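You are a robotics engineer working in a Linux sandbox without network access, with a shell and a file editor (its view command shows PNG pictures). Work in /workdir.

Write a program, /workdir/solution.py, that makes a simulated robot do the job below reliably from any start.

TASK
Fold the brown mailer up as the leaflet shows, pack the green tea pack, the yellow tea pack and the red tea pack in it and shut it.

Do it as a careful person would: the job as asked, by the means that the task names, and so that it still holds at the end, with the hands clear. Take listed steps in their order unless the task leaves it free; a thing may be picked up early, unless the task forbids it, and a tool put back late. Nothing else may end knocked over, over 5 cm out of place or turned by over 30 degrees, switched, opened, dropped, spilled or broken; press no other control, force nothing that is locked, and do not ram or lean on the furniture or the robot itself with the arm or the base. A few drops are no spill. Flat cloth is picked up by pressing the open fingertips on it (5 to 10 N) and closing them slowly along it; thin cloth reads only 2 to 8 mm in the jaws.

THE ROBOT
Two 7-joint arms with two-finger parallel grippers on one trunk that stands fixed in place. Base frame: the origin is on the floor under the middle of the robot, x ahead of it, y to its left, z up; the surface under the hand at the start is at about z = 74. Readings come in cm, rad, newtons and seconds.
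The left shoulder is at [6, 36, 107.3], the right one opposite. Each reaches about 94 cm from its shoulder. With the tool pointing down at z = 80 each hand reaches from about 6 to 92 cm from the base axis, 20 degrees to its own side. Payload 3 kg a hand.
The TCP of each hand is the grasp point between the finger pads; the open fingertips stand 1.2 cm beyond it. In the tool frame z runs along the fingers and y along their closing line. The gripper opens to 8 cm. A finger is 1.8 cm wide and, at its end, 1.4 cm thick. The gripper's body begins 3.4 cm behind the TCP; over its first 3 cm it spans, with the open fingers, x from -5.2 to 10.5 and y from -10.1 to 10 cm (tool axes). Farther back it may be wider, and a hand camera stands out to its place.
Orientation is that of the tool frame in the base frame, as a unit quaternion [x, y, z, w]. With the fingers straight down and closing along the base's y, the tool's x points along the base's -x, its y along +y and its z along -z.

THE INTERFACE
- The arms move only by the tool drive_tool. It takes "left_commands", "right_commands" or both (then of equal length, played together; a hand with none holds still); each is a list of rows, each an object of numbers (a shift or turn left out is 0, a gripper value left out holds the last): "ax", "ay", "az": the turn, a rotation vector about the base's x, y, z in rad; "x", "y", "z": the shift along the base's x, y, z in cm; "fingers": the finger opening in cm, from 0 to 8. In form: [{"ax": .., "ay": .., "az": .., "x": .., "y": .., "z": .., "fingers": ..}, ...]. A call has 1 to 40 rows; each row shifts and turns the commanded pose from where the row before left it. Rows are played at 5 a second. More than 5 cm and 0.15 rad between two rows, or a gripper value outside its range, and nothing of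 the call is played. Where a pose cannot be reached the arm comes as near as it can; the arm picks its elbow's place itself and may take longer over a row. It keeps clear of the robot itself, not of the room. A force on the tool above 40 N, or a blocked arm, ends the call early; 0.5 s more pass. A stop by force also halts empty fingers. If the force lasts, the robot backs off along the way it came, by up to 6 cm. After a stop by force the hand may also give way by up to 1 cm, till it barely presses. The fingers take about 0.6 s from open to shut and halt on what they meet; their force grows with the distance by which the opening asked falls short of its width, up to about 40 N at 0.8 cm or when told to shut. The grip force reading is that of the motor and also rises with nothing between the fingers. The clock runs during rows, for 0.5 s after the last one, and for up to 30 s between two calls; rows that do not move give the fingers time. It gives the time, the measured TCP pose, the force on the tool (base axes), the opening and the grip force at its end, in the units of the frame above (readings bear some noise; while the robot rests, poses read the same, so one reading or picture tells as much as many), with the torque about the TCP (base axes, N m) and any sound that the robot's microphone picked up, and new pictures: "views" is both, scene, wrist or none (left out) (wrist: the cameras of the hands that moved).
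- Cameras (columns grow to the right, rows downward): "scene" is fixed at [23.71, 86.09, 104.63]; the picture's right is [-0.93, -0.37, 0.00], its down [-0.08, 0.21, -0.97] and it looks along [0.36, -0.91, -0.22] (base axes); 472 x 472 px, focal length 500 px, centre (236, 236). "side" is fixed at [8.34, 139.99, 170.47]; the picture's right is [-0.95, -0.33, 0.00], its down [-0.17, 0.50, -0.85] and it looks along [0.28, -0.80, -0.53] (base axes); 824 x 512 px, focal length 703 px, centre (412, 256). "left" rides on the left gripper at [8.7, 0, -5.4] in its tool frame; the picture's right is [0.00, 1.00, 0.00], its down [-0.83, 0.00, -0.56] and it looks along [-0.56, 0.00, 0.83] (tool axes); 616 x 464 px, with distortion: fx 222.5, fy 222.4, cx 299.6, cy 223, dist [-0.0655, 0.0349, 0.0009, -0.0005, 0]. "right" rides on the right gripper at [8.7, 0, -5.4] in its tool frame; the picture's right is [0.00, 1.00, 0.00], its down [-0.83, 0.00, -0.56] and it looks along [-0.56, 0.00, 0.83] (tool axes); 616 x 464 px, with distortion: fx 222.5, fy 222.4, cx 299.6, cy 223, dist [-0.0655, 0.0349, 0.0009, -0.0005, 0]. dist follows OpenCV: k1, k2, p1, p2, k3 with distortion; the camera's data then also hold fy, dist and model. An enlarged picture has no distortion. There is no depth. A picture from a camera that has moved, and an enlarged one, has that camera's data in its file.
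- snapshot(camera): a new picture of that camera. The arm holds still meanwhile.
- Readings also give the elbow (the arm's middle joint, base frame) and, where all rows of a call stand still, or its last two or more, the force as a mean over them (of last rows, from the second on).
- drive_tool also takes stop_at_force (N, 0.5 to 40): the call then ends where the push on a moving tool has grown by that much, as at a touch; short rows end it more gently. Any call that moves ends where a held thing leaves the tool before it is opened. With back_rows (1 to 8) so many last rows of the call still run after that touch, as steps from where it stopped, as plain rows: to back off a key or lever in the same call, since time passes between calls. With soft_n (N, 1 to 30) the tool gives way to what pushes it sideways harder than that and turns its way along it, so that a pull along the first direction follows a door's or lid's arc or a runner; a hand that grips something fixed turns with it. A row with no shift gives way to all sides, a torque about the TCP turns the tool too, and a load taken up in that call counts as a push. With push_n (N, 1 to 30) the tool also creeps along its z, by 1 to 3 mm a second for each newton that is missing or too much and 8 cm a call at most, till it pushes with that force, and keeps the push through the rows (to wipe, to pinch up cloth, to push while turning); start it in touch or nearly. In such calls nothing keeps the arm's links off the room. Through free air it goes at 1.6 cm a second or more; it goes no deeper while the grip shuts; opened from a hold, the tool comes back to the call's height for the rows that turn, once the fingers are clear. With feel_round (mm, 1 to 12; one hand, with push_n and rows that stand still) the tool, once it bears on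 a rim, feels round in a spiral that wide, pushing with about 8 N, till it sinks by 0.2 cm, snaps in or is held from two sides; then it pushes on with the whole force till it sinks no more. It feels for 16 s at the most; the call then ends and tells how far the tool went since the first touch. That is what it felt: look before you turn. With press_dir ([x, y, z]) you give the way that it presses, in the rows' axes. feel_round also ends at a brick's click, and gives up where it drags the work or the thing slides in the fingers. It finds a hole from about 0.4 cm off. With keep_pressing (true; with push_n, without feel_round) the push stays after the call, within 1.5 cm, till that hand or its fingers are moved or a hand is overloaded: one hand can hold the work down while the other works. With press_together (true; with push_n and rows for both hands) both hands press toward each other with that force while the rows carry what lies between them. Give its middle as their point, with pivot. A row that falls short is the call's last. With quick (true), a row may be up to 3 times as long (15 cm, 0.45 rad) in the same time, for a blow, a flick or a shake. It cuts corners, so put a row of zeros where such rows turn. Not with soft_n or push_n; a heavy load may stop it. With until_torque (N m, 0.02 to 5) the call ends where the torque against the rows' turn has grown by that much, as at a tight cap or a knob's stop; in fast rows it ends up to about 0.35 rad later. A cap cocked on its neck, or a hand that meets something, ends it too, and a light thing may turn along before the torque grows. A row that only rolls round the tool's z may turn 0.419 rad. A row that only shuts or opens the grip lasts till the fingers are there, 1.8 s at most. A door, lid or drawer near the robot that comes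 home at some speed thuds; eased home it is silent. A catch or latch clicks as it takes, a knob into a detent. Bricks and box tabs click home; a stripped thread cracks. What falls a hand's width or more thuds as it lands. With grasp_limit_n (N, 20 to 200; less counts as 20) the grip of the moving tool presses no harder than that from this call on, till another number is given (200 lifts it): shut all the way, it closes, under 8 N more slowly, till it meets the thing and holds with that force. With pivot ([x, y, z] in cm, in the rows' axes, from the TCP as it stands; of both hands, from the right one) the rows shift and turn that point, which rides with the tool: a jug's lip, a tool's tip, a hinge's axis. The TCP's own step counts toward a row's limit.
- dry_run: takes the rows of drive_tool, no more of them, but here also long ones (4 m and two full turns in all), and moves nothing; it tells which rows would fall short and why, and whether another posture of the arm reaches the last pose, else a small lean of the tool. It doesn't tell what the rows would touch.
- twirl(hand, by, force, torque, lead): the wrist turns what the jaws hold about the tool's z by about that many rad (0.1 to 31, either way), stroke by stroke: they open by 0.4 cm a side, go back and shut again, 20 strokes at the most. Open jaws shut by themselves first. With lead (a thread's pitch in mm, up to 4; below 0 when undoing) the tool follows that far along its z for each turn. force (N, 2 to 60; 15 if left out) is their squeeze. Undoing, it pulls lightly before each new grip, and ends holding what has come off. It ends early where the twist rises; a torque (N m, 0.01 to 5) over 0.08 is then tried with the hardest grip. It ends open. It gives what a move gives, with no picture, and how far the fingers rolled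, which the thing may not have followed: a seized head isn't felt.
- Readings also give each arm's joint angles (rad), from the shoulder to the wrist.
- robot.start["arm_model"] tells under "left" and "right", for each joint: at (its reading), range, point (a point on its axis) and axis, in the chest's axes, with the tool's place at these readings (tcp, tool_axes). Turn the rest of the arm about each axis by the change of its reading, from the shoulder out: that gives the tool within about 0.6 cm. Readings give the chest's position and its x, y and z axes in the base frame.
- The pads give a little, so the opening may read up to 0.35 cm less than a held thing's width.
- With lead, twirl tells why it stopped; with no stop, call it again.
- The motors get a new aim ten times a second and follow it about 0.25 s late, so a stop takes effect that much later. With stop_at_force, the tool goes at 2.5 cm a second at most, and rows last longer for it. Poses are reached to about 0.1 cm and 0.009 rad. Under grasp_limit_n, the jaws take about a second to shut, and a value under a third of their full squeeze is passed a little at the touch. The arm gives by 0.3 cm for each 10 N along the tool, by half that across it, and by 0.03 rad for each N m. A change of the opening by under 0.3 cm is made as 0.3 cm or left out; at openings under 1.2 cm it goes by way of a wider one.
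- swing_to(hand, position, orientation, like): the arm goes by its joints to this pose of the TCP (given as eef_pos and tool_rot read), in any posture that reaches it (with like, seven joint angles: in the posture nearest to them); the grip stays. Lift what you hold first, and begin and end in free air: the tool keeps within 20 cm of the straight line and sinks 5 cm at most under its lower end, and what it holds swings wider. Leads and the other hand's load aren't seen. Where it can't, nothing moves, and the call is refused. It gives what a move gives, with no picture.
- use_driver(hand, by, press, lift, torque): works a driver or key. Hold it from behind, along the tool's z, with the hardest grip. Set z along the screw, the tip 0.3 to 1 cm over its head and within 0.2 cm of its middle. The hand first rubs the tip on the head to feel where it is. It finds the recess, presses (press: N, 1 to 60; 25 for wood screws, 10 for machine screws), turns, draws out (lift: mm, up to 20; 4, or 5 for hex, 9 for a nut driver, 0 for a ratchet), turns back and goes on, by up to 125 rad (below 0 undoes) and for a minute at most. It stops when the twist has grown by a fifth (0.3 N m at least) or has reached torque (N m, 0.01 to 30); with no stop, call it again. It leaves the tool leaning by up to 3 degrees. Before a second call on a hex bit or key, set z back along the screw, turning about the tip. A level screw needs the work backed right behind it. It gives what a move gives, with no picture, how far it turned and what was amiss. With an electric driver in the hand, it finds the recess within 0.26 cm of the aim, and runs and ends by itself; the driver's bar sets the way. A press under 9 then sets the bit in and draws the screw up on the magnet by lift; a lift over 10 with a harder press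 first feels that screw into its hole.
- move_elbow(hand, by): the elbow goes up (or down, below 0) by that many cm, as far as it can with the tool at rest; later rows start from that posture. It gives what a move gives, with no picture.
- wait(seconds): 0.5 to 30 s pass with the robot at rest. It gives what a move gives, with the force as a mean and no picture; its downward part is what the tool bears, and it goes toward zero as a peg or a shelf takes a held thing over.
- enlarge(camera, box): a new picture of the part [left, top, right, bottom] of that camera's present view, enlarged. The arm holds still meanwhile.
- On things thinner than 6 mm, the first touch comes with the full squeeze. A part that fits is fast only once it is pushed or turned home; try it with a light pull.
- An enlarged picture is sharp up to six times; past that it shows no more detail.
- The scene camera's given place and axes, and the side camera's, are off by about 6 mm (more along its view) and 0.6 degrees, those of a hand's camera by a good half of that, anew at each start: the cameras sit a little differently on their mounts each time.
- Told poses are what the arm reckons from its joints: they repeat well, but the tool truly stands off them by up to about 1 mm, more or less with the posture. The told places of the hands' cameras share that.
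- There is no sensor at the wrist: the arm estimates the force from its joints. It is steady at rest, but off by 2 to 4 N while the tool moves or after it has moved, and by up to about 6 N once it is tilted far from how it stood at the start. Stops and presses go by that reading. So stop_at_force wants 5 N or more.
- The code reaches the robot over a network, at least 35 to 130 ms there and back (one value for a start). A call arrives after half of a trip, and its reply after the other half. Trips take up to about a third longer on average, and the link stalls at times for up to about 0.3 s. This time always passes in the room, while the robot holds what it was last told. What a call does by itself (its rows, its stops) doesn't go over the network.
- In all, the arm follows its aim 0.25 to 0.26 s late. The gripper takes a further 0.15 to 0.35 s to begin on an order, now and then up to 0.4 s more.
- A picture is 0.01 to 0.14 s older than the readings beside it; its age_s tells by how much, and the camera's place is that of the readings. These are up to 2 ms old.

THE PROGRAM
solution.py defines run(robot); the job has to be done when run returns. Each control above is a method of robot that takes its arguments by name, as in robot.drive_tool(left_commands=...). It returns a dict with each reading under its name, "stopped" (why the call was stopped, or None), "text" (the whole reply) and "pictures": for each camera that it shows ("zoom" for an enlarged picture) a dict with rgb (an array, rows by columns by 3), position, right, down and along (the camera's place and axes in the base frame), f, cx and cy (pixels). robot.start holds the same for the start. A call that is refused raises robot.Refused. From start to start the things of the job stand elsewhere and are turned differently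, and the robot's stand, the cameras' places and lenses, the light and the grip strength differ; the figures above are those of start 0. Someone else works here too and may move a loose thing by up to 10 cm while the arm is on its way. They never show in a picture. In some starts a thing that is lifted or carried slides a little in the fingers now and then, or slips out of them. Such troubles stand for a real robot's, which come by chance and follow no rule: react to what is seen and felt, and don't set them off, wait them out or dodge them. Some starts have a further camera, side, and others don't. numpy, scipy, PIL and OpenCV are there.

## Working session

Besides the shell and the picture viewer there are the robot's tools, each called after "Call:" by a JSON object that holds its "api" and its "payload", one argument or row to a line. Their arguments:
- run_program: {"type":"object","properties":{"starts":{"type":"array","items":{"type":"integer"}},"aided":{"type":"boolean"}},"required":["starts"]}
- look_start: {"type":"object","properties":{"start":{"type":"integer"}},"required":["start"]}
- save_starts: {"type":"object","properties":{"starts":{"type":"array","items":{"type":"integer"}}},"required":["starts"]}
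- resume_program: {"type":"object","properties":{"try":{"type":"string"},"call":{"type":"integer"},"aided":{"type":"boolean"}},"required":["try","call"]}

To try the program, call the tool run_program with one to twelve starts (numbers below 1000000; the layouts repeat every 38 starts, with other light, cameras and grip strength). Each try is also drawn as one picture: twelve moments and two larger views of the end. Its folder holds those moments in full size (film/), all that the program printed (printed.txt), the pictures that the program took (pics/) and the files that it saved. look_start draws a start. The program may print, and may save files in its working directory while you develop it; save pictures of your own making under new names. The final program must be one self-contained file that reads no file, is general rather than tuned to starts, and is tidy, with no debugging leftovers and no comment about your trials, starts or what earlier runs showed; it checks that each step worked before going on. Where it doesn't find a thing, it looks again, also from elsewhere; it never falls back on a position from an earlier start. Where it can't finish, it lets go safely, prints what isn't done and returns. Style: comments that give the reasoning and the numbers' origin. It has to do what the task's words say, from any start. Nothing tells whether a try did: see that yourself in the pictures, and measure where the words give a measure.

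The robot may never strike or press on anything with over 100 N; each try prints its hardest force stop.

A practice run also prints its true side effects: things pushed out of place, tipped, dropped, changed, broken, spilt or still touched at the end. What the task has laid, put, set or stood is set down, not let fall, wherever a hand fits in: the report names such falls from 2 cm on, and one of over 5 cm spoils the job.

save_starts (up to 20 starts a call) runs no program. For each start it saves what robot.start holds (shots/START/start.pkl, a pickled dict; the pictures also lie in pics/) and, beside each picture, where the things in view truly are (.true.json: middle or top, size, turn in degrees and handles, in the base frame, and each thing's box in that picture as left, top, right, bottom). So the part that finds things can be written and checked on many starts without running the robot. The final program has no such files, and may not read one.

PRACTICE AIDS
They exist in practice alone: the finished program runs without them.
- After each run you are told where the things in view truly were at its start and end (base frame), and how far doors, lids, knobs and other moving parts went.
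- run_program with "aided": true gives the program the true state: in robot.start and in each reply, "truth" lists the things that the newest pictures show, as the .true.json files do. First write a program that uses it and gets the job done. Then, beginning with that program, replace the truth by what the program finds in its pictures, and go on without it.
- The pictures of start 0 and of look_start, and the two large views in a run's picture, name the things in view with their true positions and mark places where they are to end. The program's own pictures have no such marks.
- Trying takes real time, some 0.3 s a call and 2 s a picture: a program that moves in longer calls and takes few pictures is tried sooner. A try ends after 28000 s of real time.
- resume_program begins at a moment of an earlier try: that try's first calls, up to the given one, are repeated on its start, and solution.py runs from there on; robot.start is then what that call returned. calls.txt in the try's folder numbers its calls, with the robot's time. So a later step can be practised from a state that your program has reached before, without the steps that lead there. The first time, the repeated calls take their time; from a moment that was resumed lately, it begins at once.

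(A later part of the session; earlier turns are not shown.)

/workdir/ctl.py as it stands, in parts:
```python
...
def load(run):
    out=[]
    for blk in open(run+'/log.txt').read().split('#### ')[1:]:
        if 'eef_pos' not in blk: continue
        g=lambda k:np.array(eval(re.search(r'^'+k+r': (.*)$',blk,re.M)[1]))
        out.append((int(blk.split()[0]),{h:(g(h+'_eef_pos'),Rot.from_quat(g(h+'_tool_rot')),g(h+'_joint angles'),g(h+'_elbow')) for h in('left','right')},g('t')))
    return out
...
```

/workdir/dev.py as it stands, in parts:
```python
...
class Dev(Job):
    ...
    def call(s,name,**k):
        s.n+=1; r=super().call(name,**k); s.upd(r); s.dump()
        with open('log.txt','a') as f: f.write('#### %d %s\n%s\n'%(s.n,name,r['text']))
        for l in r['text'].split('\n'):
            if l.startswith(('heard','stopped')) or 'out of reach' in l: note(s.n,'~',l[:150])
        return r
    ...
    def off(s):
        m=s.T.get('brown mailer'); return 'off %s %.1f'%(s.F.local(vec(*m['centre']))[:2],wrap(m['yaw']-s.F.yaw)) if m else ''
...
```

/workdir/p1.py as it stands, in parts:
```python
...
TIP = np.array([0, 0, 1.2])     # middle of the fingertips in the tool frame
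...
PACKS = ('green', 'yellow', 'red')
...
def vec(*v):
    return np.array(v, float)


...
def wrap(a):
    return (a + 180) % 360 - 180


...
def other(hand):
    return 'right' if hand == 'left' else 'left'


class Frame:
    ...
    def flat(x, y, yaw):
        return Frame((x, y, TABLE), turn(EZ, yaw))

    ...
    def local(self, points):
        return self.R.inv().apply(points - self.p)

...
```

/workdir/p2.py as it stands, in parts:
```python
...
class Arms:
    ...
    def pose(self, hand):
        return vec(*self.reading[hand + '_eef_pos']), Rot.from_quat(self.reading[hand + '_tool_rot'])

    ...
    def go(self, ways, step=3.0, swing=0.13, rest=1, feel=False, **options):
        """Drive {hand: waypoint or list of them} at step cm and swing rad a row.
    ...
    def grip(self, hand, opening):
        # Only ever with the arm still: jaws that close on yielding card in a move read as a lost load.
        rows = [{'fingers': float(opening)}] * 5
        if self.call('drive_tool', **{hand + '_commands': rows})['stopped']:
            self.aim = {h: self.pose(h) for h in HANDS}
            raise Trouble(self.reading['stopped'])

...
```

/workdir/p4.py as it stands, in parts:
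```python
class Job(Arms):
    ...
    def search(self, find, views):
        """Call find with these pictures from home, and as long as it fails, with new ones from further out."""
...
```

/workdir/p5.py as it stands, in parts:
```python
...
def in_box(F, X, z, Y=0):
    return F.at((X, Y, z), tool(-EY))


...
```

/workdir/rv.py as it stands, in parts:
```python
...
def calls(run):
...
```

Call:
{"api": "run_program", "payload": {
  "starts": [1008,1010,1011],
  "aided": true
}}

```text
start 1008: the program ran to its end; ended at 859 s after 436 calls; force stops 0; side effects: none; picture: runs/125_start1008/film.png
truly, at the start (base frame, cm): brown mailer middle [55.3, 1.6, 74.1], turned -79.0 degrees; green tea pack middle [69.2, 38.8, 75.5], turned 112.0 degrees; brown mailer inside top [55.7, 1.6, 74.3], turned -79.0 degrees; yellow tea pack middle [62.2, -33.7, 75.5], turned 123.0 degrees; red tea pack middle [49.3, -26.9, 75.5], turned -174.0 degrees; brown mailer right inner wall middle [59.0, -17.2, 74.1], turned to 0.0 degrees (shut 90.0, open 0.0); brown mailer right wall top middle [58.4, -14.1, 74.1], turned to 0.0 degrees (shut 90.0, open 0.0); brown mailer right outer wall middle [57.8, -10.9, 74.1], turned to -0.0 degrees (shut 90.0, open 0.0); brown mailer left back ear middle [61.4, 15.1, 74.1], turned to 0.0 degrees (shut 90.0, open 0.0); brown mailer right back ear middle [66.2, -8.6, 74.1], turned to 0.0 degrees (shut 90.0, open 0.0); brown mailer left wall top middle [52.1, 17.2, 74.1], turned to 0.0 degrees (shut 90.0, open 0.0); brown mailer left outer wall middle [52.8, 14.1, 74.1], turned to -0.0 degrees (shut 90.0, open 0.0); brown mailer left inner wall middle [51.5, 20.4, 74.1], turned to 0.0 degrees (shut 90.0, open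 0.0); brown mailer right front ear middle [49.1, -12.0, 74.1], turned to -0.0 degrees (shut 90.0, open 0.0); brown mailer left lid wing middle [70.4, 15.6, 74.1], turned to 0.0 degrees (shut 90.0, open 0.0); brown mailer back wall middle [63.9, 3.3, 74.1], turned to -0.0 degrees (shut 90.0, open 0.0)
truly, at the end (base frame, cm): brown mailer middle [53.5, -0.5, 74.1], turned -104.0 degrees; green tea pack middle [54.9, 5.3, 75.8], turned 76.0 degrees; brown mailer inside top [53.9, -0.6, 74.3], turned -104.0 degrees; yellow tea pack middle [53.6, 1.4, 75.8], turned 76.0 degrees; red tea pack middle [52.1, -4.5, 75.8], turned 76.0 degrees; brown mailer right wall top middle [51.1, -9.8, 80.0], turned to 87.8 degrees (shut 90.0, open 0.0); brown mailer left wall top middle [55.8, 8.7, 80.0], turned to 89.3 degrees (shut 90.0, open 0.0); brown mailer right outer wall middle [51.1, -10.1, 77.1], turned to 89.5 degrees (shut 90.0, open 0.0); brown mailer right back ear middle [54.3, -10.5, 76.9], turned to 89.5 degrees (shut 90.0, open 0.0); brown mailer right lid wing middle [51.4, -8.9, 77.6], turned to 93.0 degrees (shut 90.0, open 0.0); brown mailer right inner wall middle [51.2, -9.4, 77.1], turned to 91.5 degrees (shut 90.0, open 0.0); brown mailer left front ear middle [52.6, 9.5, 77.0], turned to 89.5 degrees (shut 90.0, open 0.0); brown mailer right front ear middle [47.9, -9.0, 77.0], turned to 89.5 degrees (shut 90.0, open 0.0); brown mailer left outer wall middle [55.9, 9.0, 77.1], turned to 89.5 degrees (shut 90.0, open 0.0); brown mailer left lid wing middle [55.6, 7.8, 77.6], turned to 93.0 degrees (shut 90.0, open 0.0); brown mailer left inner wall middle [55.7, 8.3, 77.1], turned to 90.0 degrees (shut 90.0, open 0.0)
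truly, parts that move: brown mailer right inner wall turns from 90 (shut) to 0 (open) degrees: 0 at the start, 0 to 110.9 on the way, 91.5 at the end; brown mailer right wall top turns from 90 (shut) to 0 (open) degrees: 0 at the start, 0 to 89.6 on the way, 87.8 at the end; brown mailer right outer wall turns from 90 (shut) to 0 (open) degrees: -0 at the start, -0 to 90.2 on the way, 89.5 at the end; brown mailer left back ear turns from 90 (shut) to 0 (open) degrees: 0 at the start, 0 to 158.2 on the way, 89.5 at the end; brown mailer right back ear turns from 90 (shut) to 0 (open) degrees: 0 at the start, 0 to 156.7 on the way, 89.5 at the end; brown mailer left wall top turns from 90 (shut) to 0 (open) degrees: 0 at the start, 0 to 98.1 on the way, 89.3 at the end; brown mailer left outer wall turns from 90 (shut) to 0 (open) degrees: -0 at the start, -0 to 90.4 on the way, 89.5 at the end; brown mailer left inner wall turns from 90 (shut) to 0 (open) degrees: 0 at the start, 0 to 104.5 on the way, 90 at the end
Trying again, as stopped in row 4 (right hand): the held thing left the tool; the commanded pose is now the measured one.
done 436

start 1010: the program ran to its end; ended at 942 s after 458 calls; force stops 0; side effects: none; picture: runs/125_start1010/film.png
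truly, at the start (base frame, cm): brown mailer middle [51.4, -3.3, 74.1], turned -96.0 degrees; green tea pack middle [74.6, 15.4, 75.5], turned 50.0 degrees; brown mailer inside top [51.8, -3.3, 74.3], turned -96.0 degrees; yellow tea pack middle [62.4, -28.5, 75.5], turned 13.0 degrees; red tea pack middle [72.8, -30.9, 75.5], turned -13.0 degrees; brown mailer left back ear middle [61.3, 7.9, 74.1], turned to 0.0 degrees (shut 90.0, open 0.0); brown mailer left lid wing middle [70.0, 5.7, 74.1], turned to 0.0 degrees (shut 90.0, open 0.0); brown mailer left wall top middle [53.1, 12.6, 74.1], turned to 0.0 degrees (shut 90.0, open 0.0); brown mailer left outer wall middle [52.7, 9.4, 74.1], turned to -0.0 degrees (shut 90.0, open 0.0); brown mailer left inner wall middle [53.4, 15.8, 74.1], turned to 0.0 degrees (shut 90.0, open 0.0); brown mailer back wall middle [60.2, -4.2, 74.1], turned to -0.0 degrees (shut 90.0, open 0.0); brown mailer right inner wall middle [49.4, -22.3, 74.1], turned to 0.0 degrees (shut 90.0, open 0.0); brown mailer lid middle [68.8, -5.1, 74.1], turned to -0.0 degrees (shut 90.0, open 0.0); brown mailer right wall top middle [49.8, -19.2, 74.1], turned to 0.0 degrees (shut 90.0, open 0.0); brown mailer left front ear middle [44.1, 9.7, 74.1], turned to -0.0 degrees (shut 90.0, open 0.0); brown mailer right outer wall middle [50.1, -16.0, 74.1], turned to -0.0 degrees (shut 90.0, open 0.0)
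truly, at the end (base frame, cm): brown mailer middle [53.8, -0.9, 74.1], turned -104.0 degrees; green tea pack middle [55.2, 4.6, 75.8], turned 76.0 degrees; brown mailer inside top [54.2, -1.0, 74.3], turned -104.0 degrees; yellow tea pack middle [54.2, 0.6, 75.8], turned -103.0 degrees; red tea pack middle [53.0, -5.3, 75.8], turned -104.0 degrees; brown mailer right wall top middle [51.5, -10.2, 80.0], turned to 88.6 degrees (shut 90.0, open 0.0); brown mailer left wall top middle [56.1, 8.3, 80.0], turned to 88.4 degrees (shut 90.0, open 0.0); brown mailer right outer wall middle [51.4, -10.5, 77.1], turned to 89.5 degrees (shut 90.0, open 0.0); brown mailer right lid wing middle [51.7, -9.3, 77.6], turned to 90.8 degrees (shut 90.0, open 0.0); brown mailer right back ear middle [54.7, -10.9, 76.9], turned to 89.5 degrees (shut 90.0, open 0.0); brown mailer right inner wall middle [51.6, -9.8, 77.1], turned to 90.7 degrees (shut 90.0, open 0.0); brown mailer right front ear middle [48.3, -9.4, 77.0], turned to 89.5 degrees (shut 90.0, open 0.0); brown mailer left front ear middle [52.9, 9.1, 77.0], turned to 89.5 degrees (shut 90.0, open 0.0); brown mailer left outer wall middle [56.2, 8.6, 77.1], turned to 89.5 degrees (shut 90.0, open 0.0); brown mailer left lid wing middle [55.9, 7.4, 77.6], turned to 92.5 degrees (shut 90.0, open 0.0); brown mailer left inner wall middle [56.0, 7.9, 77.1], turned to 90.9 degrees (shut 90.0, open 0.0)
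truly, parts that move: brown mailer left back ear turns from 90 (shut) to 0 (open) degrees: 0 at the start, 0 to 159 on the way, 89.5 at the end; brown mailer left lid wing turns from 90 (shut) to 0 (open) degrees: 0 at the start, 0 to 157.8 on the way, 92.5 at the end; brown mailer left wall top turns from 90 (shut) to 0 (open) degrees: 0 at the start, -0.1 to 99.2 on the way, 88.4 at the end; brown mailer left outer wall turns from 90 (shut) to 0 (open) degrees: -0 at the start, -0.1 to 90.5 on the way, 89.5 at the end; brown mailer left inner wall turns from 90 (shut) to 0 (open) degrees: 0 at the start, 0 to 108.2 on the way, 90.9 at the end; brown mailer back wall turns from 90 (shut) to 0 (open) degrees: -0 at the start, -0 to 91.3 on the way, 91.1 at the end; brown mailer right inner wall turns from 90 (shut) to 0 (open) degrees: 0 at the start, 0 to 109.2 on the way, 90.7 at the end; brown mailer lid turns from 90 (shut) to 0 (open) degrees: -0 at the start, -1.4 to 90.8 on the way, 90.8 at the end
Trying again, as stopped in row 3 (right hand): the force on the tool changed by as much as was asked; the commanded pose now lies on the row's line, as far along as the tool got.
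done 458

start 1011: the program ran to its end; ended at 962 s after 478 calls; force stops 0; side effects: none; picture: runs/125_start1011/film.png
truly, at the start (base frame, cm): brown mailer middle [54.0, 4.5, 74.1], turned -132.0 degrees; green tea pack middle [58.3, 32.3, 75.5], turned 11.0 degrees; brown mailer inside top [54.3, 4.2, 74.3], turned -132.0 degrees; yellow tea pack middle [55.8, -24.0, 75.5], turned -166.0 degrees; red tea pack middle [65.9, -26.9, 75.5], turned -118.0 degrees; brown mailer right lid wing middle [59.7, -15.4, 74.1], turned to 0.0 degrees (shut 90.0, open 0.0); brown mailer right back ear middle [52.2, -10.3, 74.1], turned to 0.0 degrees (shut 90.0, open 0.0); brown mailer left front ear middle [55.7, 19.2, 74.1], turned to -0.0 degrees (shut 90.0, open 0.0); brown mailer tuck flap middle [73.0, -12.9, 74.1], turned to -0.0 degrees (shut 90.0, open 0.0); brown mailer lid middle [66.9, -7.3, 74.1], turned to -0.0 degrees (shut 90.0, open 0.0); brown mailer front wall middle [47.5, 10.4, 74.1], turned to 0.0 degrees (shut 90.0, open 0.0); brown mailer left outer wall middle [62.6, 13.9, 74.1], turned to -0.0 degrees (shut 90.0, open 0.0); brown mailer back wall middle [60.5, -1.5, 74.1], turned to -0.0 degrees (shut 90.0, open 0.0); brown mailer left wall top middle [64.8, 16.3, 74.1], turned to 0.0 degrees (shut 90.0, open 0.0); brown mailer right inner wall middle [41.1, -9.7, 74.1], turned to 0.0 degrees (shut 90.0, open 0.0); brown mailer right wall top middle [43.2, -7.4, 74.1], turned to 0.0 degrees (shut 90.0, open 0.0)
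truly, at the end (base frame, cm): brown mailer middle [52.5, -0.2, 74.1], turned -104.0 degrees; green tea pack middle [53.8, 5.5, 75.8], turned 76.0 degrees; brown mailer inside top [52.9, -0.3, 74.3], turned -104.0 degrees; yellow tea pack middle [52.7, 1.6, 75.8], turned 76.0 degrees; red tea pack middle [51.4, -4.2, 75.8], turned -104.0 degrees; brown mailer right wall top middle [50.2, -9.4, 80.0], turned to 88.5 degrees (shut 90.0, open 0.0); brown mailer left wall top middle [54.8, 9.1, 80.0], turned to 88.0 degrees (shut 90.0, open 0.0); brown mailer right outer wall middle [50.1, -9.7, 77.1], turned to 89.5 degrees (shut 90.0, open 0.0); brown mailer right back ear middle [53.3, -10.2, 76.9], turned to 89.5 degrees (shut 90.0, open 0.0); brown mailer left front ear middle [51.6, 9.9, 77.0], turned to 89.5 degrees (shut 90.0, open 0.0); brown mailer right lid wing middle [50.4, -8.5, 77.6], turned to 92.0 degrees (shut 90.0, open 0.0); brown mailer right inner wall middle [50.2, -9.0, 77.1], turned to 90.8 degrees (shut 90.0, open 0.0); brown mailer left outer wall middle [54.9, 9.4, 77.1], turned to 89.5 degrees (shut 90.0, open 0.0); brown mailer right front ear middle [46.9, -8.6, 77.0], turned to 89.5 degrees (shut 90.0, open 0.0); brown mailer left lid wing middle [54.6, 8.2, 77.6], turned to 92.9 degrees (shut 90.0, open 0.0); brown mailer left inner wall middle [54.7, 8.7, 77.1], turned to 91.3 degrees (shut 90.0, open 0.0)
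truly, parts that move: brown mailer right lid wing turns from 90 (shut) to 0 (open) degrees: 0 at the start, 0 to 157.2 on the way, 92 at the end; brown mailer right back ear turns from 90 (shut) to 0 (open) degrees: 0 at the start, 0 to 155.5 on the way, 89.5 at the end; brown mailer left front ear turns from 90 (shut) to 0 (open) degrees: -0 at the start, -0.6 to 158.6 on the way, 89.5 at the end; brown mailer tuck flap turns from 90 (shut) to 0 (open) degrees: -0 at the start, -0.5 to 111.1 on the way, 88.6 at the end; brown mailer lid turns from 90 (shut) to 0 (open) degrees: -0 at the start, -1.2 to 91 on the way, 91 at the end; brown mailer front wall turns from 90 (shut) to 0 (open) degrees: 0 at the start, 0 to 91.9 on the way, 89.2 at the end; brown mailer left outer wall turns from 90 (shut) to 0 (open) degrees: -0 at the start, -0 to 90 on the way, 89.5 at the end; brown mailer back wall turns from 90 (shut) to 0 (open) degrees: -0 at the start, -0.1 to 91.3 on the way, 91.2 at the end
done 478
```

```bash
cd /workdir && ./mk; python nv.py 125 -m
```

```text
## 125_start1008 (40,88,-60,64) 14:asr !21 (right): the held thing left the tool 21:LET_GO 27:asr  moved red [49.9,-26.9,75.5] [51.1,-32.9,77.0] -173.0 0  moved red [51.1,-32.9,77.0] [51.1,-32.9,75.5] -173.0 0 44:ear 69:slide  moved brown mailer [55.3,1.9,74.2] [50.8,0.1,74.2] -105.0 0 86:ear 111:ear 136:walls 169:roll1 (wall,1)90 184:lock1 cc 195 top88 bw88 195:ch 205:ear4 215:roll- (wall,1)90 230:lock- cc 240 top89 bw88 250:ing  moved green [69.2,38.8,75.5] [69.2,38.8,80.0] 112.0 0  moved green [69.2,38.8,80.0] [60.4,25.6,80.0] 75.0 0  moved green [60.4,25.6,80.0] [52.2,4.0,83.2] 75.0 0  moved green [52.2,4.0,83.2] [52.2,4.0,77.3] 75.0 0  moved green [52.2,4.0,77.3] [52.3,4.0,75.8] 75.0 0 273:iny  moved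 yellow [62.3,-33.8,75.5] [62.3,-33.8,80.0] 123.0 0  moved yellow [62.3,-33.8,80.0] [46.8,-26.5,80.0] 76.0 0  moved yellow [46.8,-26.5,80.0] [50.6,-1.4,83.1] 75.0 0  moved yellow [50.6,-1.4,83.1] [50.6,-1.5,77.3] 75.0 0  moved yellow [50.6,-1.5,77.3] [50.7,-1.4,75.8] 75.0 0  moved green [52.3,4.0,75.8] [52.6,5.0,75.8] 76.0 0  moved yellow [50.7,-1.4,75.8] [51.0,-0.2,76.1] 75.0 0  moved yellow [51.0,-0.1,75.8] [51.4,1.6,75.8] 76.0 0 303:inr  moved red [51.3,-32.9,75.5] [51.3,-32.9,80.0] -173.0 0  moved red [51.3,-32.9,80.0] [46.9,-26.5,80.0] 76.0 0  moved red [46.9,-26.5,80.0] [50.1,-3.8,83.2] 76.0 0  moved red [50.1,-3.8,83.2] [50.1,-3.8,77.4] 76.0 0  moved red [50.1,-3.8,77.4] [50.2,-3.8,75.8] 76.0 0 329:wing1 355:wing- 381:t1  moved brown mailer [51.0,0.1,74.1] [53.4,-0.5,74.2] -105.0 0  moved green [52.9,5.7,75.8] [55.0,5.2,75.8] 76.0 0  moved yellow [51.5,1.9,75.8] [53.6,1.4,75.8] 76.0 0  moved red [50.1,-3.9,75.8] [52.1,-4.4,75.8] 76.0 0 401:t2 417:shut lid90 lid90
## 125_start1010 (40,85,-65,59) 16:asy  moved yellow [62.6,-28.4,75.5] [63.1,-34.9,76.9] 13.0 0  moved yellow [63.1,-34.9,77.0] [63.0,-34.9,75.5] 13.0 0 33:asg  moved green [74.6,15.4,75.5] [77.8,21.0,77.0] 50.0 0  moved green [77.8,21.0,77.0] [77.8,21.0,75.5] 50.0 0 49:ear 74:slide  moved brown mailer [51.5,-3.0,74.2] [50.9,0.0,74.2] -105.0 0 89:ear 114:ear 139:walls 172:roll1 (wall,1)90 187:lock1 cc 199 top89 bw88 199:ch 209:ear4 219:roll- (wall,1)90 234:lock- cc 245 top88 bw88 255:ing  moved green [77.8,20.9,75.5] [77.8,20.9,80.0] 50.0 0  moved green [77.8,20.9,80.0] [60.5,25.4,80.0] 75.0 0  moved green [60.5,25.4,80.0] [52.4,3.8,83.2] 75.0 0  moved green [52.4,3.8,83.2] [52.4,3.8,77.3] 75.0 0  moved green [52.4,3.8,77.3] [52.4,3.8,75.8] 75.0 0 279:iny  moved yellow [63.0,-34.8,75.5] [58.8,-31.6,75.5]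 12.0 0 284:LET_GO 295:iny  moved yellow [59.1,-31.5,75.5] [59.0,-31.5,80.0] 12.0 0  moved yellow [59.0,-31.5,80.0] [47.0,-26.9,80.0] -104.0 0  moved yellow [47.0,-26.9,80.0] [51.0,-1.9,83.1] -105.0 0  moved yellow [51.0,-1.9,83.1] [51.0,-1.9,77.3] -105.0 0  moved yellow [51.0,-1.9,77.3] [51.0,-1.9,75.8] -105.0 0  moved yellow [51.0,-1.9,75.8] [51.3,-0.5,76.0] -105.0 0  moved yellow [51.3,-0.5,75.8] [51.7,1.2,75.8] -105.0 0 325:inr  moved red [72.9,-31.0,75.5] [72.9,-31.0,79.9] -13.0 0  moved red [72.9,-31.0,79.9] [47.3,-27.0,80.0] -104.0 0  moved red [47.3,-27.0,80.0] [50.5,-4.4,83.1] -104.0 0  moved red [50.5,-4.4,83.1] [50.6,-4.4,77.3] -105.0 0  moved red [50.6,-4.4,77.3] [50.6,-4.4,75.8] -105.0 0 351:wing1 377:wing- 403:t1  moved brown mailer [51.4,-0.2,74.1] [53.7,-0.8,74.1] -104.0 0  moved green [53.0,5.1,75.8] [55.1,4.6,75.8] 76.0 0  moved yellow [52.1,1.2,75.8] [54.1,0.7,75.8] -104.0 0  moved red [50.9,-4.6,75.8] [52.9,-5.1,75.8] -105.0 0 423:t2 439:shut lid90 lid90
## 125_start1011 (35,82,-60,64) 14:asg  moved green [58.3,32.3,75.5] [60.1,36.8,77.0] 11.0 0  moved green [60.1,36.8,77.0] [60.1,36.8,75.5] 11.0 0 31:asr  moved red [65.9,-27.0,75.5] [67.6,-31.2,77.0] -117.0 0  moved red [67.6,-31.2,77.0] [67.7,-31.2,75.5] -117.0 0 47:asy  moved yellow [55.8,-24.0,75.5] [49.9,-23.0,75.5] -163.0 0  moved yellow [49.9,-23.0,75.5] [47.4,-22.6,75.5] -162.0 0  moved yellow [47.3,-22.5,75.5] [43.2,-31.5,77.0] -162.0 0  moved yellow [43.2,-31.5,77.0] [43.3,-31.5,75.5] -162.0 0 70:asy  moved yellow [43.5,-31.4,75.5] [43.0,-37.9,77.0] -162.0 0  moved yellow [43.0,-37.9,77.0] [43.1,-37.9,75.5] -162.0 0 87:ear 112:slide  moved brown mailer [54.5,5.0,74.2] [50.9,0.0,74.2] -105.0 0 127:ear 152:ear 177:walls 210:roll1 (wall,1)90 225:lock1 cc 236 top89 bw89 236:ch 246:ear4 256:roll-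 (wall,1)90 271:lock- cc 281 top88 bw88 291:ing  moved green [60.1,36.8,75.5] [60.1,36.8,80.1] 11.0 0  moved green [60.1,36.8,80.1] [61.0,25.7,80.0] 74.0 0  moved green [61.0,25.7,80.0] [52.4,4.3,83.2] 74.0 0  moved green [52.4,4.3,83.2] [52.4,4.4,77.3] 74.0 0  moved green [52.4,4.4,77.3] [52.4,4.3,75.8] 74.0 0 315:iny  moved yellow [43.3,-37.8,75.5] [43.2,-37.8,80.0] -162.0 0  moved yellow [43.2,-37.8,80.0] [46.4,-26.2,80.0] 75.0 0  moved yellow [46.4,-26.2,80.0] [50.8,-1.3,83.2] 75.0 0  moved yellow [50.8,-1.3,83.2] [50.7,-1.3,77.4] 74.0 0  moved yellow [50.7,-1.3,77.4] [50.9,-1.2,75.8] 75.0 0  moved green [52.4,4.3,75.8] [52.7,5.3,75.8] 75.0 0  moved yellow [50.9,-1.2,75.8] [51.1,0.1,76.1] 74.0 0  moved yellow [51.1,0.1,75.8] [51.5,1.7,75.8] 75.0 0 345:inr  moved red [67.6,-31.2,75.5] [67.6,-31.2,80.1] -117.0 0  moved red [67.6,-31.2,80.1] [46.4,-26.2,80.1] -106.0 0  moved red [46.4,-26.2,80.1] [50.1,-3.5,83.3] -106.0 0  moved red [50.1,-3.5,83.3] [50.2,-3.5,77.4] -106.0 0  moved red [50.2,-3.5,77.4] [50.2,-3.6,75.8] -106.0 0 371:wing1 397:wing- 423:t1 c.84  moved brown mailer [51.0,0.3,74.1] [52.4,0.0,74.1] -105.0 0  moved green [52.5,5.8,75.8] [53.8,5.6,75.8] 76.0 0  moved yellow [51.4,2.0,75.8] [52.7,1.8,75.8] 76.0 0  moved red [50.1,-3.8,75.8] [51.3,-4.0,75.8] -104.0 0 TF=22 443:t2 459:shut lid90 lid90
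```

```bash
cd /workdir && python nv.py 125_1010 276 -a | head -14; python - <<'E'
import re
for run,a,b in (('125_start1010',279,285),('125_start1011',47,60)):
  for blk in open('runs/%s/log.txt'%run).read().split('#### ')[1:]:
    n=int(blk.split()[0])
    if a<=n<=b:
        g=lambda k:(re.search(r'^'+k+r': (.*)$',blk,re.M) or [0,''])[1]
        print(n,blk.split()[1],g('t'),g('right_eef_pos'),g('right_wrist_force'),g('right_opening'))
E
python nv.py 125_1011 46 -a | head -16
```

```text
## 125_start1010
277 locate q0.85 [51.19 -0.03] -104.3 off [-0. -0.09] -0.7 lid=-0 LFE=90 LOW=90 LWT=88 RBE=90 RFE=90 RIW=91 ROW=90 RWT=89
279 pack yellow [63.17 -34.91] q0.99 3.0 off [-0.15 0.14] 1
279 >> put_in yellow
282 pack yellow [63.33 -35.] q1.00 3.0 off [-0.28 0.27] 0
283 moved yellow tea pack [63.0,-34.8,75.5] [58.8,-31.6,75.5] 12.0 0
284 ~ stopped in row 3 (right hand): the force on the tool changed by as much as was asked; the commanded pose now lies on the row's line,as far along as t
284 >> let_go
293 locate q0.87 [51.22 -0.06] -104.5 off [-0.03 -0.13] -0.5 lid=-0 LFE=90 LOW=90 LWT=88 RBE=90 RFE=90 RIW=91 ROW=90 RWT=89
295 pack yellow [58.92 -31.63] q1.00 3.0 off [-0.11 0.05] -0
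295 >> put_in yellow
298 pack yellow [59.11 -31.68] q1.00 3.0 off [-0.29 0.14] -0
302 moved yellow tea pack [59.1,-31.5,75.5] [59.0,-31.5,80.0] 12.0 0
303 moved yellow tea pack [59.0,-31.5,80.0] [47.0,-26.9,80.0] -104.0 0
279 snapshot    
280 drive_tool 575.1 [63.07, -34.94, 88.74] [0.2, 0.1, -1.0] 5.49
281 drive_tool 576.3 [63.12, -34.94, 82.79] [0.5, 0.7, -1.3] 5.49
282 snapshot    
283 drive_tool 578.0 [63.2, -35.06, 79.23] [0.6, 0.2, 0.3] 5.49
284 drive_tool 579.6 [63.29, -35.04, 78.26] [-0.3, -0.5, 3.2] 5.49
285 drive_tool 581.2 [63.22, -35.03, 84.2] [1.3, 1.1, -1.9] 5.49
47 snapshot    
48 drive_tool 75.2 [56.09, -23.96, 88.73] [-0.7, 0.3, 3.0] 5.47
49 drive_tool 76.5 [56.05, -23.95, 82.72] [-1.3, 0.1, 1.3] 5.47
50 snapshot    
51 drive_tool 79.0 [48.59, -22.8, 88.74] [-1.5, 0.5, 0.3] 5.47
52 drive_tool 80.2 [48.58, -22.8, 82.76] [-0.2, -0.2, 0.7] 5.47
53 snapshot    
54 drive_tool 82.8 [47.32, -22.63, 88.76] [-1.3, 0.0, 0.7] 5.47
55 drive_tool 84.0 [47.41, -22.63, 82.78] [-2.2, 1.2, 1.2] 5.47
56 snapshot    
57 drive_tool 85.5 [47.38, -22.55, 79.22] [-1.5, -0.7, 0.2] 5.47
58 drive_tool 87.3 [47.35, -22.61, 76.75] [-0.4, 1.2, -0.4] 5.47
59 drive_tool 89.3 [47.35, -22.61, 76.76] [-0.4, 1.5, -0.4] 3.87
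60 drive_tool 91.2 [43.26, -31.62, 78.29] [0.1, 1.2, -0.3] 3.87
## 125_start1011
47 locate q0.96 [54.12 4.55] -132.0 off [0.12 -0.05] -0.0
47 locate q0.96 [54.12 4.55] -132.0 off [0.12 -0.05] -0.0
47 pack green [60. 37.03] q1.00 3.0 off [0.05 -0.25] -0
47 pack yellow [56.06 -23.96] q0.96 3.0 off [-0.26 0.02] -0
47 pack red [68.13 -31.1] q0.94 3.0 off [-0.28 0.34] -1
47 >> set_aside yellow
49 moved yellow tea pack [55.8,-24.0,75.5] [49.9,-23.0,75.5] -163.0 0
50 moved yellow tea pack [49.9,-23.0,75.5] [47.4,-22.6,75.5] -162.0 0
50 pack yellow [48.54 -22.8] q1.00 3.0 off [-1.02 0.55] -1
53 pack yellow [47.34 -22.61] q1.00 3.0 off [-0.19 0.18] -0
56 pack yellow [47.34 -22.59] q1.00 3.0 off [-0.2 0.16] 0
60 moved yellow tea pack [47.3,-22.5,75.5] [43.2,-31.5,77.0] -162.0 0
62 moved yellow tea pack [43.2,-31.5,77.0] [43.3,-31.5,75.5] -162.0 0
62 ~ stopped in row 12 (right hand): the force on the tool changed by as much as was asked; the commanded pose now lies on the row's line,as far along as
70 locate q0.96 [54.1 4.54] -132.0 off [0.1 -0.05] -0.0
```

```bash
cd /workdir && python - <<'E'
import glob,re,numpy as np
N=0
for d in sorted(glob.glob('runs/*_start*')):
    try: L=open(d+'/notes.txt').read().split('\n')
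    except: continue
    if not any('== stage 0' in l for l in L): continue
    N+=1; cur=''
    for l in L:
        if '>>' in l: cur=l
        m=re.match(r'(\d+) moved (.*?) (\[.*?\]) (\[.*?\])',l)
        if m:
            a,b=np.array(eval(m[3])),np.array(eval(m[4]))
            if 'pack' in m[2] and abs(a[2]-75.5)<.15 and abs(b[2]-75.5)<.15: print(d[5:],m[1],m[2],(b-a).round(1)[:2],'|',cur[:40])
            if 'mailer' in m[2] and not any(k in cur for k in('slide','start_tuck')): print(d[5:],m[1],m[2],(b-a).round(1)[:2],'|',cur[:40])
print(N)
E
```

```text
064_start26 228 brown mailer [0.9 2.5] | 226 >> let_go
065_start26 250 brown mailer [-2.4 -0.1] | 247 >> let_go
065_start4 84 brown mailer [1.5 0.3] | 82 >> let_go
072_start4 283 brown mailer [0.5 2.1] | 275 >> raise_walls
072_start4 284 brown mailer [-0.4  4.8] | 275 >> raise_walls
072_start4 285 brown mailer [0.7 0.2] | 275 >> raise_walls
072_start4 287 brown mailer [ 1.  -0.1] | 285 >> let_go
072_start7 264 brown mailer [0.9 1.9] | 256 >> raise_walls
072_start7 265 brown mailer [-2.2 -1.3] | 256 >> raise_walls
072_start7 313 brown mailer [1.2 1.4] | 305 >> raise_walls
072_start7 314 brown mailer [-2.5 -0.9] | 305 >> raise_walls
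084_start12 43 red tea pack [ 5.8 -1.2] | 41 >> set_aside red
084_start12 45 red tea pack [ 3.1 -0.7] | 41 >> set_aside red
084_start38 34 red tea pack [-1.6 -4.4] | 32 >> set_aside red
084_start38 35 red tea pack [-0.6 -1.4] | 32 >> set_aside red
084_start38 36 red tea pack [-0.8 -2.1] | 32 >> set_aside red
097_start10 18 yellow tea pack [-4.4 -4. ] | 16 >> set_aside yellow
097_start11 311 red tea pack [5.3 1. ] | 309 >> put_in red
109_start13 212 brown mailer [0.5 0.1] | 210 >> let_go
109_start18 197 brown mailer [0.5 0.1] | 194 >> let_go
109_start21 193 brown mailer [-0.1 -0.3] | 192 >> let_go
109_start21 194 brown mailer [0.5 0.3] | 192 >> let_go
114_start15 240 green tea pack [ 2.3 -7.2] | 236 >> put_in green
115_start18 280 yellow tea pack [ 4.1 -3.4] | 278 >> put_in yellow
115_start27 18 yellow tea pack [ 5.2 -3. ] | 16 >> set_aside yellow
115_start27 26 yellow tea pack [  0.4 -10.3] | 16 >> set_aside yellow
115_start28 39 yellow tea pack [ 0.2 -3.7] | 32 >> set_aside yellow
116_start32 40 red tea pack [ 1.7 -6.8] | 33 >> set_aside red
117_start39 18 yellow tea pack [-3.5  6.5] | 14 >> set_aside yellow
117_start42 34 red tea pack [-2.  -4.8] | 32 >> set_aside red
117_start46 35 yellow tea pack [-7.1 -6.8] | 31 >> set_aside yellow
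122_start52 18 red tea pack [-7.4  5.3] | 14 >> set_aside red
122_start54 279 yellow tea pack [-2.1 -4.8] | 277 >> put_in yellow
122_start54 281 yellow tea pack [-0.9 -2. ] | 277 >> put_in yellow
125_start1010 283 yellow tea pack [-4.2  3.2] | 279 >> put_in yellow
125_start1011 49 yellow tea pack [-5.9  1. ] | 47 >> set_aside yellow
125_start1011 50 yellow tea pack [-2.5  0.4] | 47 >> set_aside yellow
71
```

```bash
cd /workdir && python - <<'E'
import glob,re,json,numpy as np
for d in sorted(glob.glob('runs/*_start*')):
    try: L=open(d+'/notes.txt').read().split('\n')
    except: continue
    if not any('== stage 0' in l for l in L) or int(d[5:8])<84: continue
    B={int(b.split()[0]):b for b in open(d+'/log.txt').read().split('#### ')[1:]}
    def g(n,k):
        m=re.search(r'^'+k+r': (.*)$',B[n],re.M); return eval(m[1]) if m else None
    cur=''
    for l in L:
        if '>> let_go' in l and ('put_in' in cur or 'set_aside' in cur):
            n=int(l.split()[0]); n0=int(cur.split()[0])
            for h in('left','right'):
                k=[i for i in range(n0,n+1) if g(i,h+'_opening') and abs(g(i,h+'_opening')-3.87)<.15]
                if k: print(d[5:],cur,'dt %.1f'%(g(n,'t')-g(k[0],'t')),'calls',n-k[0],np.subtract(g(n,h+'_eef_pos'),g(k[0],h+'_eef_pos')).round(1),re.search(r'^stopped.{0,70}|$',B[n],re.M)[0], 'ff',g(k[0],h+'_finger_force'))
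        if '>>' in l: cur=l
for s in (1008,1010,1011):
    d='runs/124_start%d'%s; C=[l.split() for l in open(d+'/calls.txt')]
    P=sorted((p for p in glob.glob(d+'/pics/*.json') if '/000_' not in p),key=lambda p:int(p.split('/')[-1].split('_')[0])); k=0
    o=[]; t0=0
    for c in C:
        t=float(c[1])
        if c[3]=='snapshot':
            z=json.load(open(P[k]))['position']; k+=1
            o.append('S' if abs(z[2]-88.2)>1 else '\n P%s(%s)'%(c[0],P[k-1].split('_')[-1][0]))
        else: o.append('%.1f'%(t-t0))
        t0=t
    print(s,*[x[:75] for x in ' '.join(o).split('\n')[1:]],sep='\n')
E
```

```text
084_start12 371 >> put_in red dt 4.2 calls 2 [-27.4   7.8   4.5]  ff 45.1
115_start22 251 >> put_in green dt 3.2 calls 2 [-17.4   4.1   4.5]  ff 21.4
115_start27 16 >> set_aside yellow dt 1.8 calls 1 [  0.8 -15.6   1.5]  ff 21.6
115_start28 32 >> set_aside yellow dt 1.4 calls 1 [ 0.  -8.3  1.5]  ff 20.1
115_start28 318 >> put_in red dt 1.1 calls 1 [-0.  -0.   4.4]  ff 19.8
116_start32 33 >> set_aside red dt 1.8 calls 1 [ 2.4 -9.3  1.5]  ff 28.9
122_start50 285 >> put_in green dt 3.9 calls 2 [-17.   -8.1   4.5]  ff 36.9
125_start1008 14 >> set_aside red dt 1.3 calls 1 [ 1.5 -5.7  1.5]  ff 38.5
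1008
 P17(r) 1.3 1.8 1.9 1.5 1.0 3.0 1.5 1.4 1.1 1.3 3.4 1.2 S S 1.3 2.1 3.4 S S
 P62(l) 1.4 2.1 3.3 2.0 1.3 1.0 1.9 2.2 1.2 S S 1.2 2.1 3.4 S S 1.4 S S 2.8
 P238(l) 1.4 1.7 2.0 1.1 2.0 S 2.8 2.0 3.1 1.5 1.4 2.1 1.6 2.1 3.4 S S 3.4 
 P261(r) 1.3 1.8 1.9 1.9 3.1 S 3.0 2.0 3.2 1.7 1.2 1.5 1.4 2.1 1.8 2.3 1.0 
 P291(r) 1.3 1.8 1.9 1.2 2.7 1.5 1.8 0.9 2.2 1.3 3.3 S S 3.3 S S 2.3 1.2 
 P310(r) 1.3 1.8 1.9 1.2 3.1 S 2.8 1.9 3.2 1.6 1.3 2.2 1.5 2.2 1.4 3.3 S S 
1010
 P19(r) 1.5 1.8 2.1 1.6 1.1 3.3 1.6 1.4 1.3 1.7 3.4 1.3 S S 4.6 1.2 
 P36(l) 1.4 1.9 2.2 1.7 1.0 3.3 2.1 1.4 1.3 1.8 2.3 S S 1.2 2.2 3.5 S 
 P54(r) 1.5 S S 2.9 3.0 1.3 2.4 2.7 2.4 2.8 2.7 4.9 4.6 3.1 1.4 2.0 2.2 2.2
 P79(l) 1.5 2.3 1.6 2.1 1.4 1.1 2.0 2.2 S S 1.3 2.4 3.5 S S 1.4 S S 2.9 3.1
 P256(l) 1.4 1.8 2.1 1.2 2.1 S 1.9 2.3 1.7 1.7 1.7 2.3 1.1 3.5 S S 3.4 S S 
 P278(l) 1.4 1.8 2.1 1.3 2.0 S 2.9 2.0 3.1 1.7 1.4 2.3 1.7 2.2 3.5 S S 3.4 
 P301(r) 1.5 1.8 2.2 1.3 4.6 S 3.1 2.2 3.1 2.1 1.2 1.7 1.4 2.3 1.8 2.5 1.0 
 P331(r) 1.4 1.9 2.0 1.3 4.4 S 2.9 2.1 3.1 1.6 1.5 2.2 1.8 2.2 1.8 3.5 S S 
1011
 P17(l) 2.5 1.2 
 P20(l) 1.5 1.8 2.0 1.4 1.1 3.0 1.7 1.4 1.2 1.6 2.2 1.2 S S 4.6 1.3 
 P37(r) 1.4 1.9 2.0 1.4 1.0 3.5 1.6 1.5 1.2 1.6 3.4 S S 4.5 1.2 
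 P53(r) 1.5 1.8 2.0 1.8 1.0 3.1 1.6 1.4 1.2 1.4 3.5 1.2 S S 1.2 3.4 3.5 S S
 P97(l) 1.5 2.4 3.2 2.0 1.4 1.1 2.2 2.2 S S 1.2 2.3 3.4 S S 1.4 S S 2.8 3.0
 P272(l) 1.4 1.8 2.2 1.2 3.3 S 2.8 2.0 3.2 2.1 1.4 2.4 1.7 2.3 1.5 3.5 S S 
 P296(r) 1.4 1.8 2.0 1.2 3.9 1.7 1.8 1.0 2.2 1.7 3.5 S S 3.4 S S 2.3 1.3 
 P315(r) 1.4 1.7 2.1 1.2 2.0 S 3.0 2.0 3.0 1.9 1.2 1.6 1.4 2.1 1.8 2.4 1.1 
 P345(r) 1.4 1.8 2.2 1.2 3.2 S 2.8 2.0 3.2 1.6 1.4 2.3 1.8 2.2 1.2 3.4 S S 
```

```bash
cd /workdir && python - <<'E'
import glob,json,numpy as np
from PIL import Image
d='runs/124_start1010'; C=[l.split() for l in open(d+'/calls.txt')]
P=sorted((p for p in glob.glob(d+'/pics/*.png') if '/000_' not in p),key=lambda p:int(p.split('/')[-1].split('_')[0]))
S=[int(c[0]) for c in C if c[3]=='snapshot']; M=dict(zip(S,P))
ks=[k for k in S if 256<=k<=285]; print(ks)
ims=[np.array(Image.open(M[k]).convert('RGB').resize((462,348)).rotate(180)) for k in (ks[1],ks[4],ks[6])]
Image.fromarray(np.hstack(ims)).save('m1.png')
print([' '.join(c) for c in C[255:272]])
E
```

```text
[256, 262, 271, 272, 274, 275, 278, 284]
['256 539.0 s snapshot', '257 540.4 s drive_tool', '258 542.2 s drive_tool', '259 544.3 s drive_tool', '260 545.5 s drive_tool', '261 547.6 s drive_tool', '262 547.8 s snapshot', '263 549.7 s drive_tool', '264 552.0 s drive_tool', '265 553.7 s drive_tool', '266 555.4 s drive_tool', '267 557.1 s drive_tool', '268 559.4 s drive_tool', '269 560.5 s swing_to', '270 564.0 s drive_tool', '271 564.1 s snapshot', '272 564.3 s snapshot']
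```

View /workdir/m1.png

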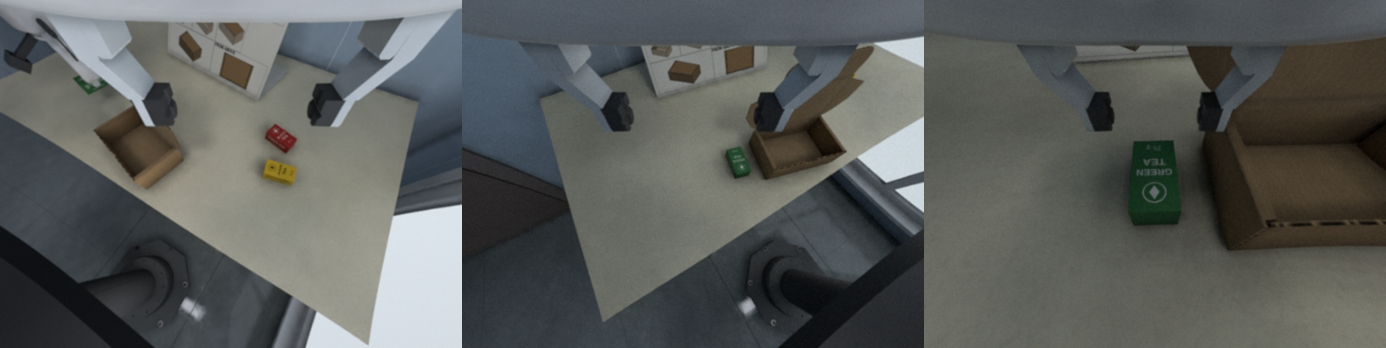

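```bash
cd /workdir
python nv.py 125_1010 255 -a | head -14 | cut -c1-120; cat > e.py <<'E'
def where(job,hand,tag):
    job.call('snapshot',camera=hand); job.call('snapshot',camera=other(hand)); m=job.T['brown mailer']; G=Frame.flat(*m['centre'][:2],m['yaw'])
    print(tag,job.off(),*['%s %s %.0f/%s'%(c[0],G.local(vec(*t['centre'])),wrap(2*(t['yaw']-m['yaw']))/2,t.get('tilt')) for c in PACKS for t in [job.T.get(c+' tea pack')] if t and abs(G.local(vec(*t['centre']))[0])<20],job.F.R.inv().apply(job.reading[hand+'_wrist_force']).round(),job.F.local(job.pose(hand)[0])-TIP)
def run(robot):
    job=Dev(robot); hand='left'; F=job.F
    job.grip(hand,0); X=-4.1
    for X1,deep in ((0,0.0),(-4,-0.1),(0,0.1)):
        job.go({hand:in_box(F,X,5)})
        job.go({hand:in_box(F,X,2.5)},step=0.15,feel=True,stop_at_force=5); where(job,hand,'touch')
        z=F.local(job.aim[hand][0])[2]-1.2-deep
        job.go({hand:[in_box(F,X,z),in_box(F,X1,z)]},step=0.4); where(job,hand,'dragged'); X=X1
E
./mk res 125_start1010 270 e.py
```

```text
## 125_start1010
255 pack green [78.07 21.16] q0.81 3.0 off [-0.29 0.12] -3
255 >> put_in green
258 pack green [77.65 21.11] q1.00 3.0 off [0.01 -0.19] -0
262 moved green tea pack [77.8,20.9,75.5] [77.8,20.9,80.0] 50.0 0
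263 moved green tea pack [77.8,20.9,80.0] [60.5,25.4,80.0] 75.0 0
264 confirm 1.00
265 moved green tea pack [60.5,25.4,80.0] [52.4,3.8,83.2] 75.0 0
266 moved green tea pack [52.4,3.8,83.2] [52.4,3.8,77.3] 75.0 0
267 moved green tea pack [52.4,3.8,77.3] [52.4,3.8,75.8] 75.0 0
267 ~ stopped in row 13 (left hand): the force on the tool changed by as much as was asked; the commanded pose now lies 
277 locate q0.85 [51.19 -0.03] -104.3 off [-0. -0.09] -0.7 lid=-0 LFE=90 LOW=90 LWT=88 RBE=90 RFE=90 RIW=91 ROW=90 RWT=8
279 pack yellow [63.17 -34.91] q0.99 3.0 off [-0.15 0.14] 1
279 >> put_in yellow
```

```bash
cd /workdir && ./mk res 125_start1010 269 e.py
```

```text
(no output)
```

Call:
{"api": "resume_program", "payload": {
  "try": "125_start1010",
  "call": 269,
  "aided": true
}}

```text
start 1010: the program ran to its end; ended at 585 s after 22 calls; force stops 0; side effects: none; picture: runs/126_start1010/film.png
truly, at the start (base frame, cm): brown mailer middle [51.4, -3.3, 74.1], turned -96.0 degrees; green tea pack middle [74.6, 15.4, 75.5], turned 50.0 degrees; brown mailer inside top [51.8, -3.3, 74.3], turned -96.0 degrees; yellow tea pack middle [62.4, -28.5, 75.5], turned 13.0 degrees; red tea pack middle [72.8, -30.9, 75.5], turned -13.0 degrees; brown mailer left back ear middle [61.3, 7.9, 74.1], turned to 0.0 degrees (shut 90.0, open 0.0); brown mailer left lid wing middle [70.0, 5.7, 74.1], turned to 0.0 degrees (shut 90.0, open 0.0); brown mailer left wall top middle [53.1, 12.6, 74.1], turned to 0.0 degrees (shut 90.0, open 0.0); brown mailer left outer wall middle [52.7, 9.4, 74.1], turned to -0.0 degrees (shut 90.0, open 0.0); brown mailer left inner wall middle [53.4, 15.8, 74.1], turned to 0.0 degrees (shut 90.0, open 0.0); brown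 mailer back wall middle [60.2, -4.2, 74.1], turned to -0.0 degrees (shut 90.0, open 0.0); brown mailer right inner wall middle [49.4, -22.3, 74.1], turned to 0.0 degrees (shut 90.0, open 0.0); brown mailer lid middle [68.8, -5.1, 74.1], turned to -0.0 degrees (shut 90.0, open 0.0); brown mailer right wall top middle [49.8, -19.2, 74.1], turned to 0.0 degrees (shut 90.0, open 0.0); brown mailer left front ear middle [44.1, 9.7, 74.1], turned to -0.0 degrees (shut 90.0, open 0.0); brown mailer right outer wall middle [50.1, -16.0, 74.1], turned to -0.0 degrees (shut 90.0, open 0.0)
truly, at the end (base frame, cm): brown mailer middle [51.3, 0.4, 74.1], turned -105.0 degrees; green tea pack middle [53.4, 7.0, 75.8], turned 75.0 degrees; brown mailer inside top [51.7, 0.3, 74.3], turned -105.0 degrees; yellow tea pack middle [63.0, -34.8, 75.5], turned 13.0 degrees; red tea pack middle [72.8, -30.9, 75.5], turned -13.0 degrees; brown mailer back wall middle [57.0, -1.1, 77.1], turned to 89.4 degrees (shut 90.0, open 0.0); brown mailer front wall middle [45.6, 1.9, 77.0], turned to 89.9 degrees (shut 90.0, open 0.0); brown mailer right inner wall middle [49.0, -8.4, 77.1], turned to 90.6 degrees (shut 90.0, open 0.0); brown mailer right wall top middle [48.9, -8.8, 80.0], turned to 88.7 degrees (shut 90.0, open 0.0); brown mailer right outer wall middle [48.8, -9.1, 77.1], turned to 89.5 degrees (shut 90.0, open 0.0); brown mailer left inner wall middle [53.7, 9.2, 77.1], turned to 90.8 degrees (shut 90.0, open 0.0); brown mailer right back ear middle [52.1, -9.6, 76.9], turned to 89.5 degrees (shut 90.0, open 0.0); brown mailer right front ear middle [45.7, -7.9, 76.9], turned to 89.5 degrees (shut 90.0, open 0.0); brown mailer lid middle [57.1, -1.1, 85.7], turned to 0.1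 degrees (shut 90.0, open 0.0); brown mailer left wall top middle [53.8, 9.6, 80.0], turned to 88.5 degrees (shut 90.0, open 0.0); brown mailer left outer wall middle [53.9, 9.9, 77.1], turned to 89.5 degrees (shut 90.0, open 0.0)
truly, parts that move: brown mailer left back ear turns from 90 (shut) to 0 (open) degrees: 0 at the start, 0 to 159 on the way, 89.5 at the end; brown mailer left lid wing turns from 90 (shut) to 0 (open) degrees: 0 at the start, 0 to 0.1 on the way, 0.1 at the end; brown mailer left wall top turns from 90 (shut) to 0 (open) degrees: 0 at the start, -0.1 to 99.2 on the way, 88.5 at the end; brown mailer left outer wall turns from 90 (shut) to 0 (open) degrees: -0 at the start, -0.1 to 90.5 on the way, 89.5 at the end; brown mailer left inner wall turns from 90 (shut) to 0 (open) degrees: 0 at the start, 0 to 108.2 on the way, 90.8 at the end; brown mailer back wall turns from 90 (shut) to 0 (open) degrees: -0 at the start, -0 to 89.4 on the way, 89.4 at the end; brown mailer right inner wall turns from 90 (shut) to 0 (open) degrees: 0 at the start, 0 to 109.2 on the way, 90.6 at the end; brown mailer lid turns from 90 (shut) to 0 (open) degrees: -0 at the start, -0 to 0.1 on the way, 0.1 at the end
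touch off [ 0.01 -0.14] -0.5 g [-4.01  0.27  1.8 ] 0/0 [ 1. -0.  1.] [-4.08 -0.    3.32]
dragged off [ 0.01 -0.14] -0.5 g [-3.91  0.3   1.8 ] 0/0 [-1.  0. -1.] [-0.07  0.03  3.32]
touch off [ 0.01 -0.14] -0.5 g [-3.91  0.3   1.8 ] 0/0 [1. 0. 1.] [-0.01  0.07  2.41]
dragged off [-0.43 -0.05] -0.5 g [-6.92  0.32  1.8 ] 0/0 [ 3.  2. -1.] [-4.    0.06  2.54]
touch off [-0.43 -0.05] -0.5 g [-6.92  0.32  1.8 ] 0/0 [1. 0. 2.] [-4.04  0.04  2.41]
dragged off [-0.43 -0.05] -0.5 g [-6.92  0.32  1.8 ] 0/0 [ 1.  1. -0.] [-0.02  0.06  2.32]
```

```bash
cd /workdir && python - <<'E'
s=open('e.py').read()
s=s.replace("((0,0.0),(-4,-0.1),(0,0.1))","((0,0.12),(-4,0.25),(0,0.06))").replace("; X=X1","; job.go({hand:in_box(F,X1,5)}); X=F.local(vec(*job.T['green tea pack']['centre']))[0]")
open('e.py','w').write(s)
E
./mk res 125_start1010 269 e.py
```

```text
(no output)
```

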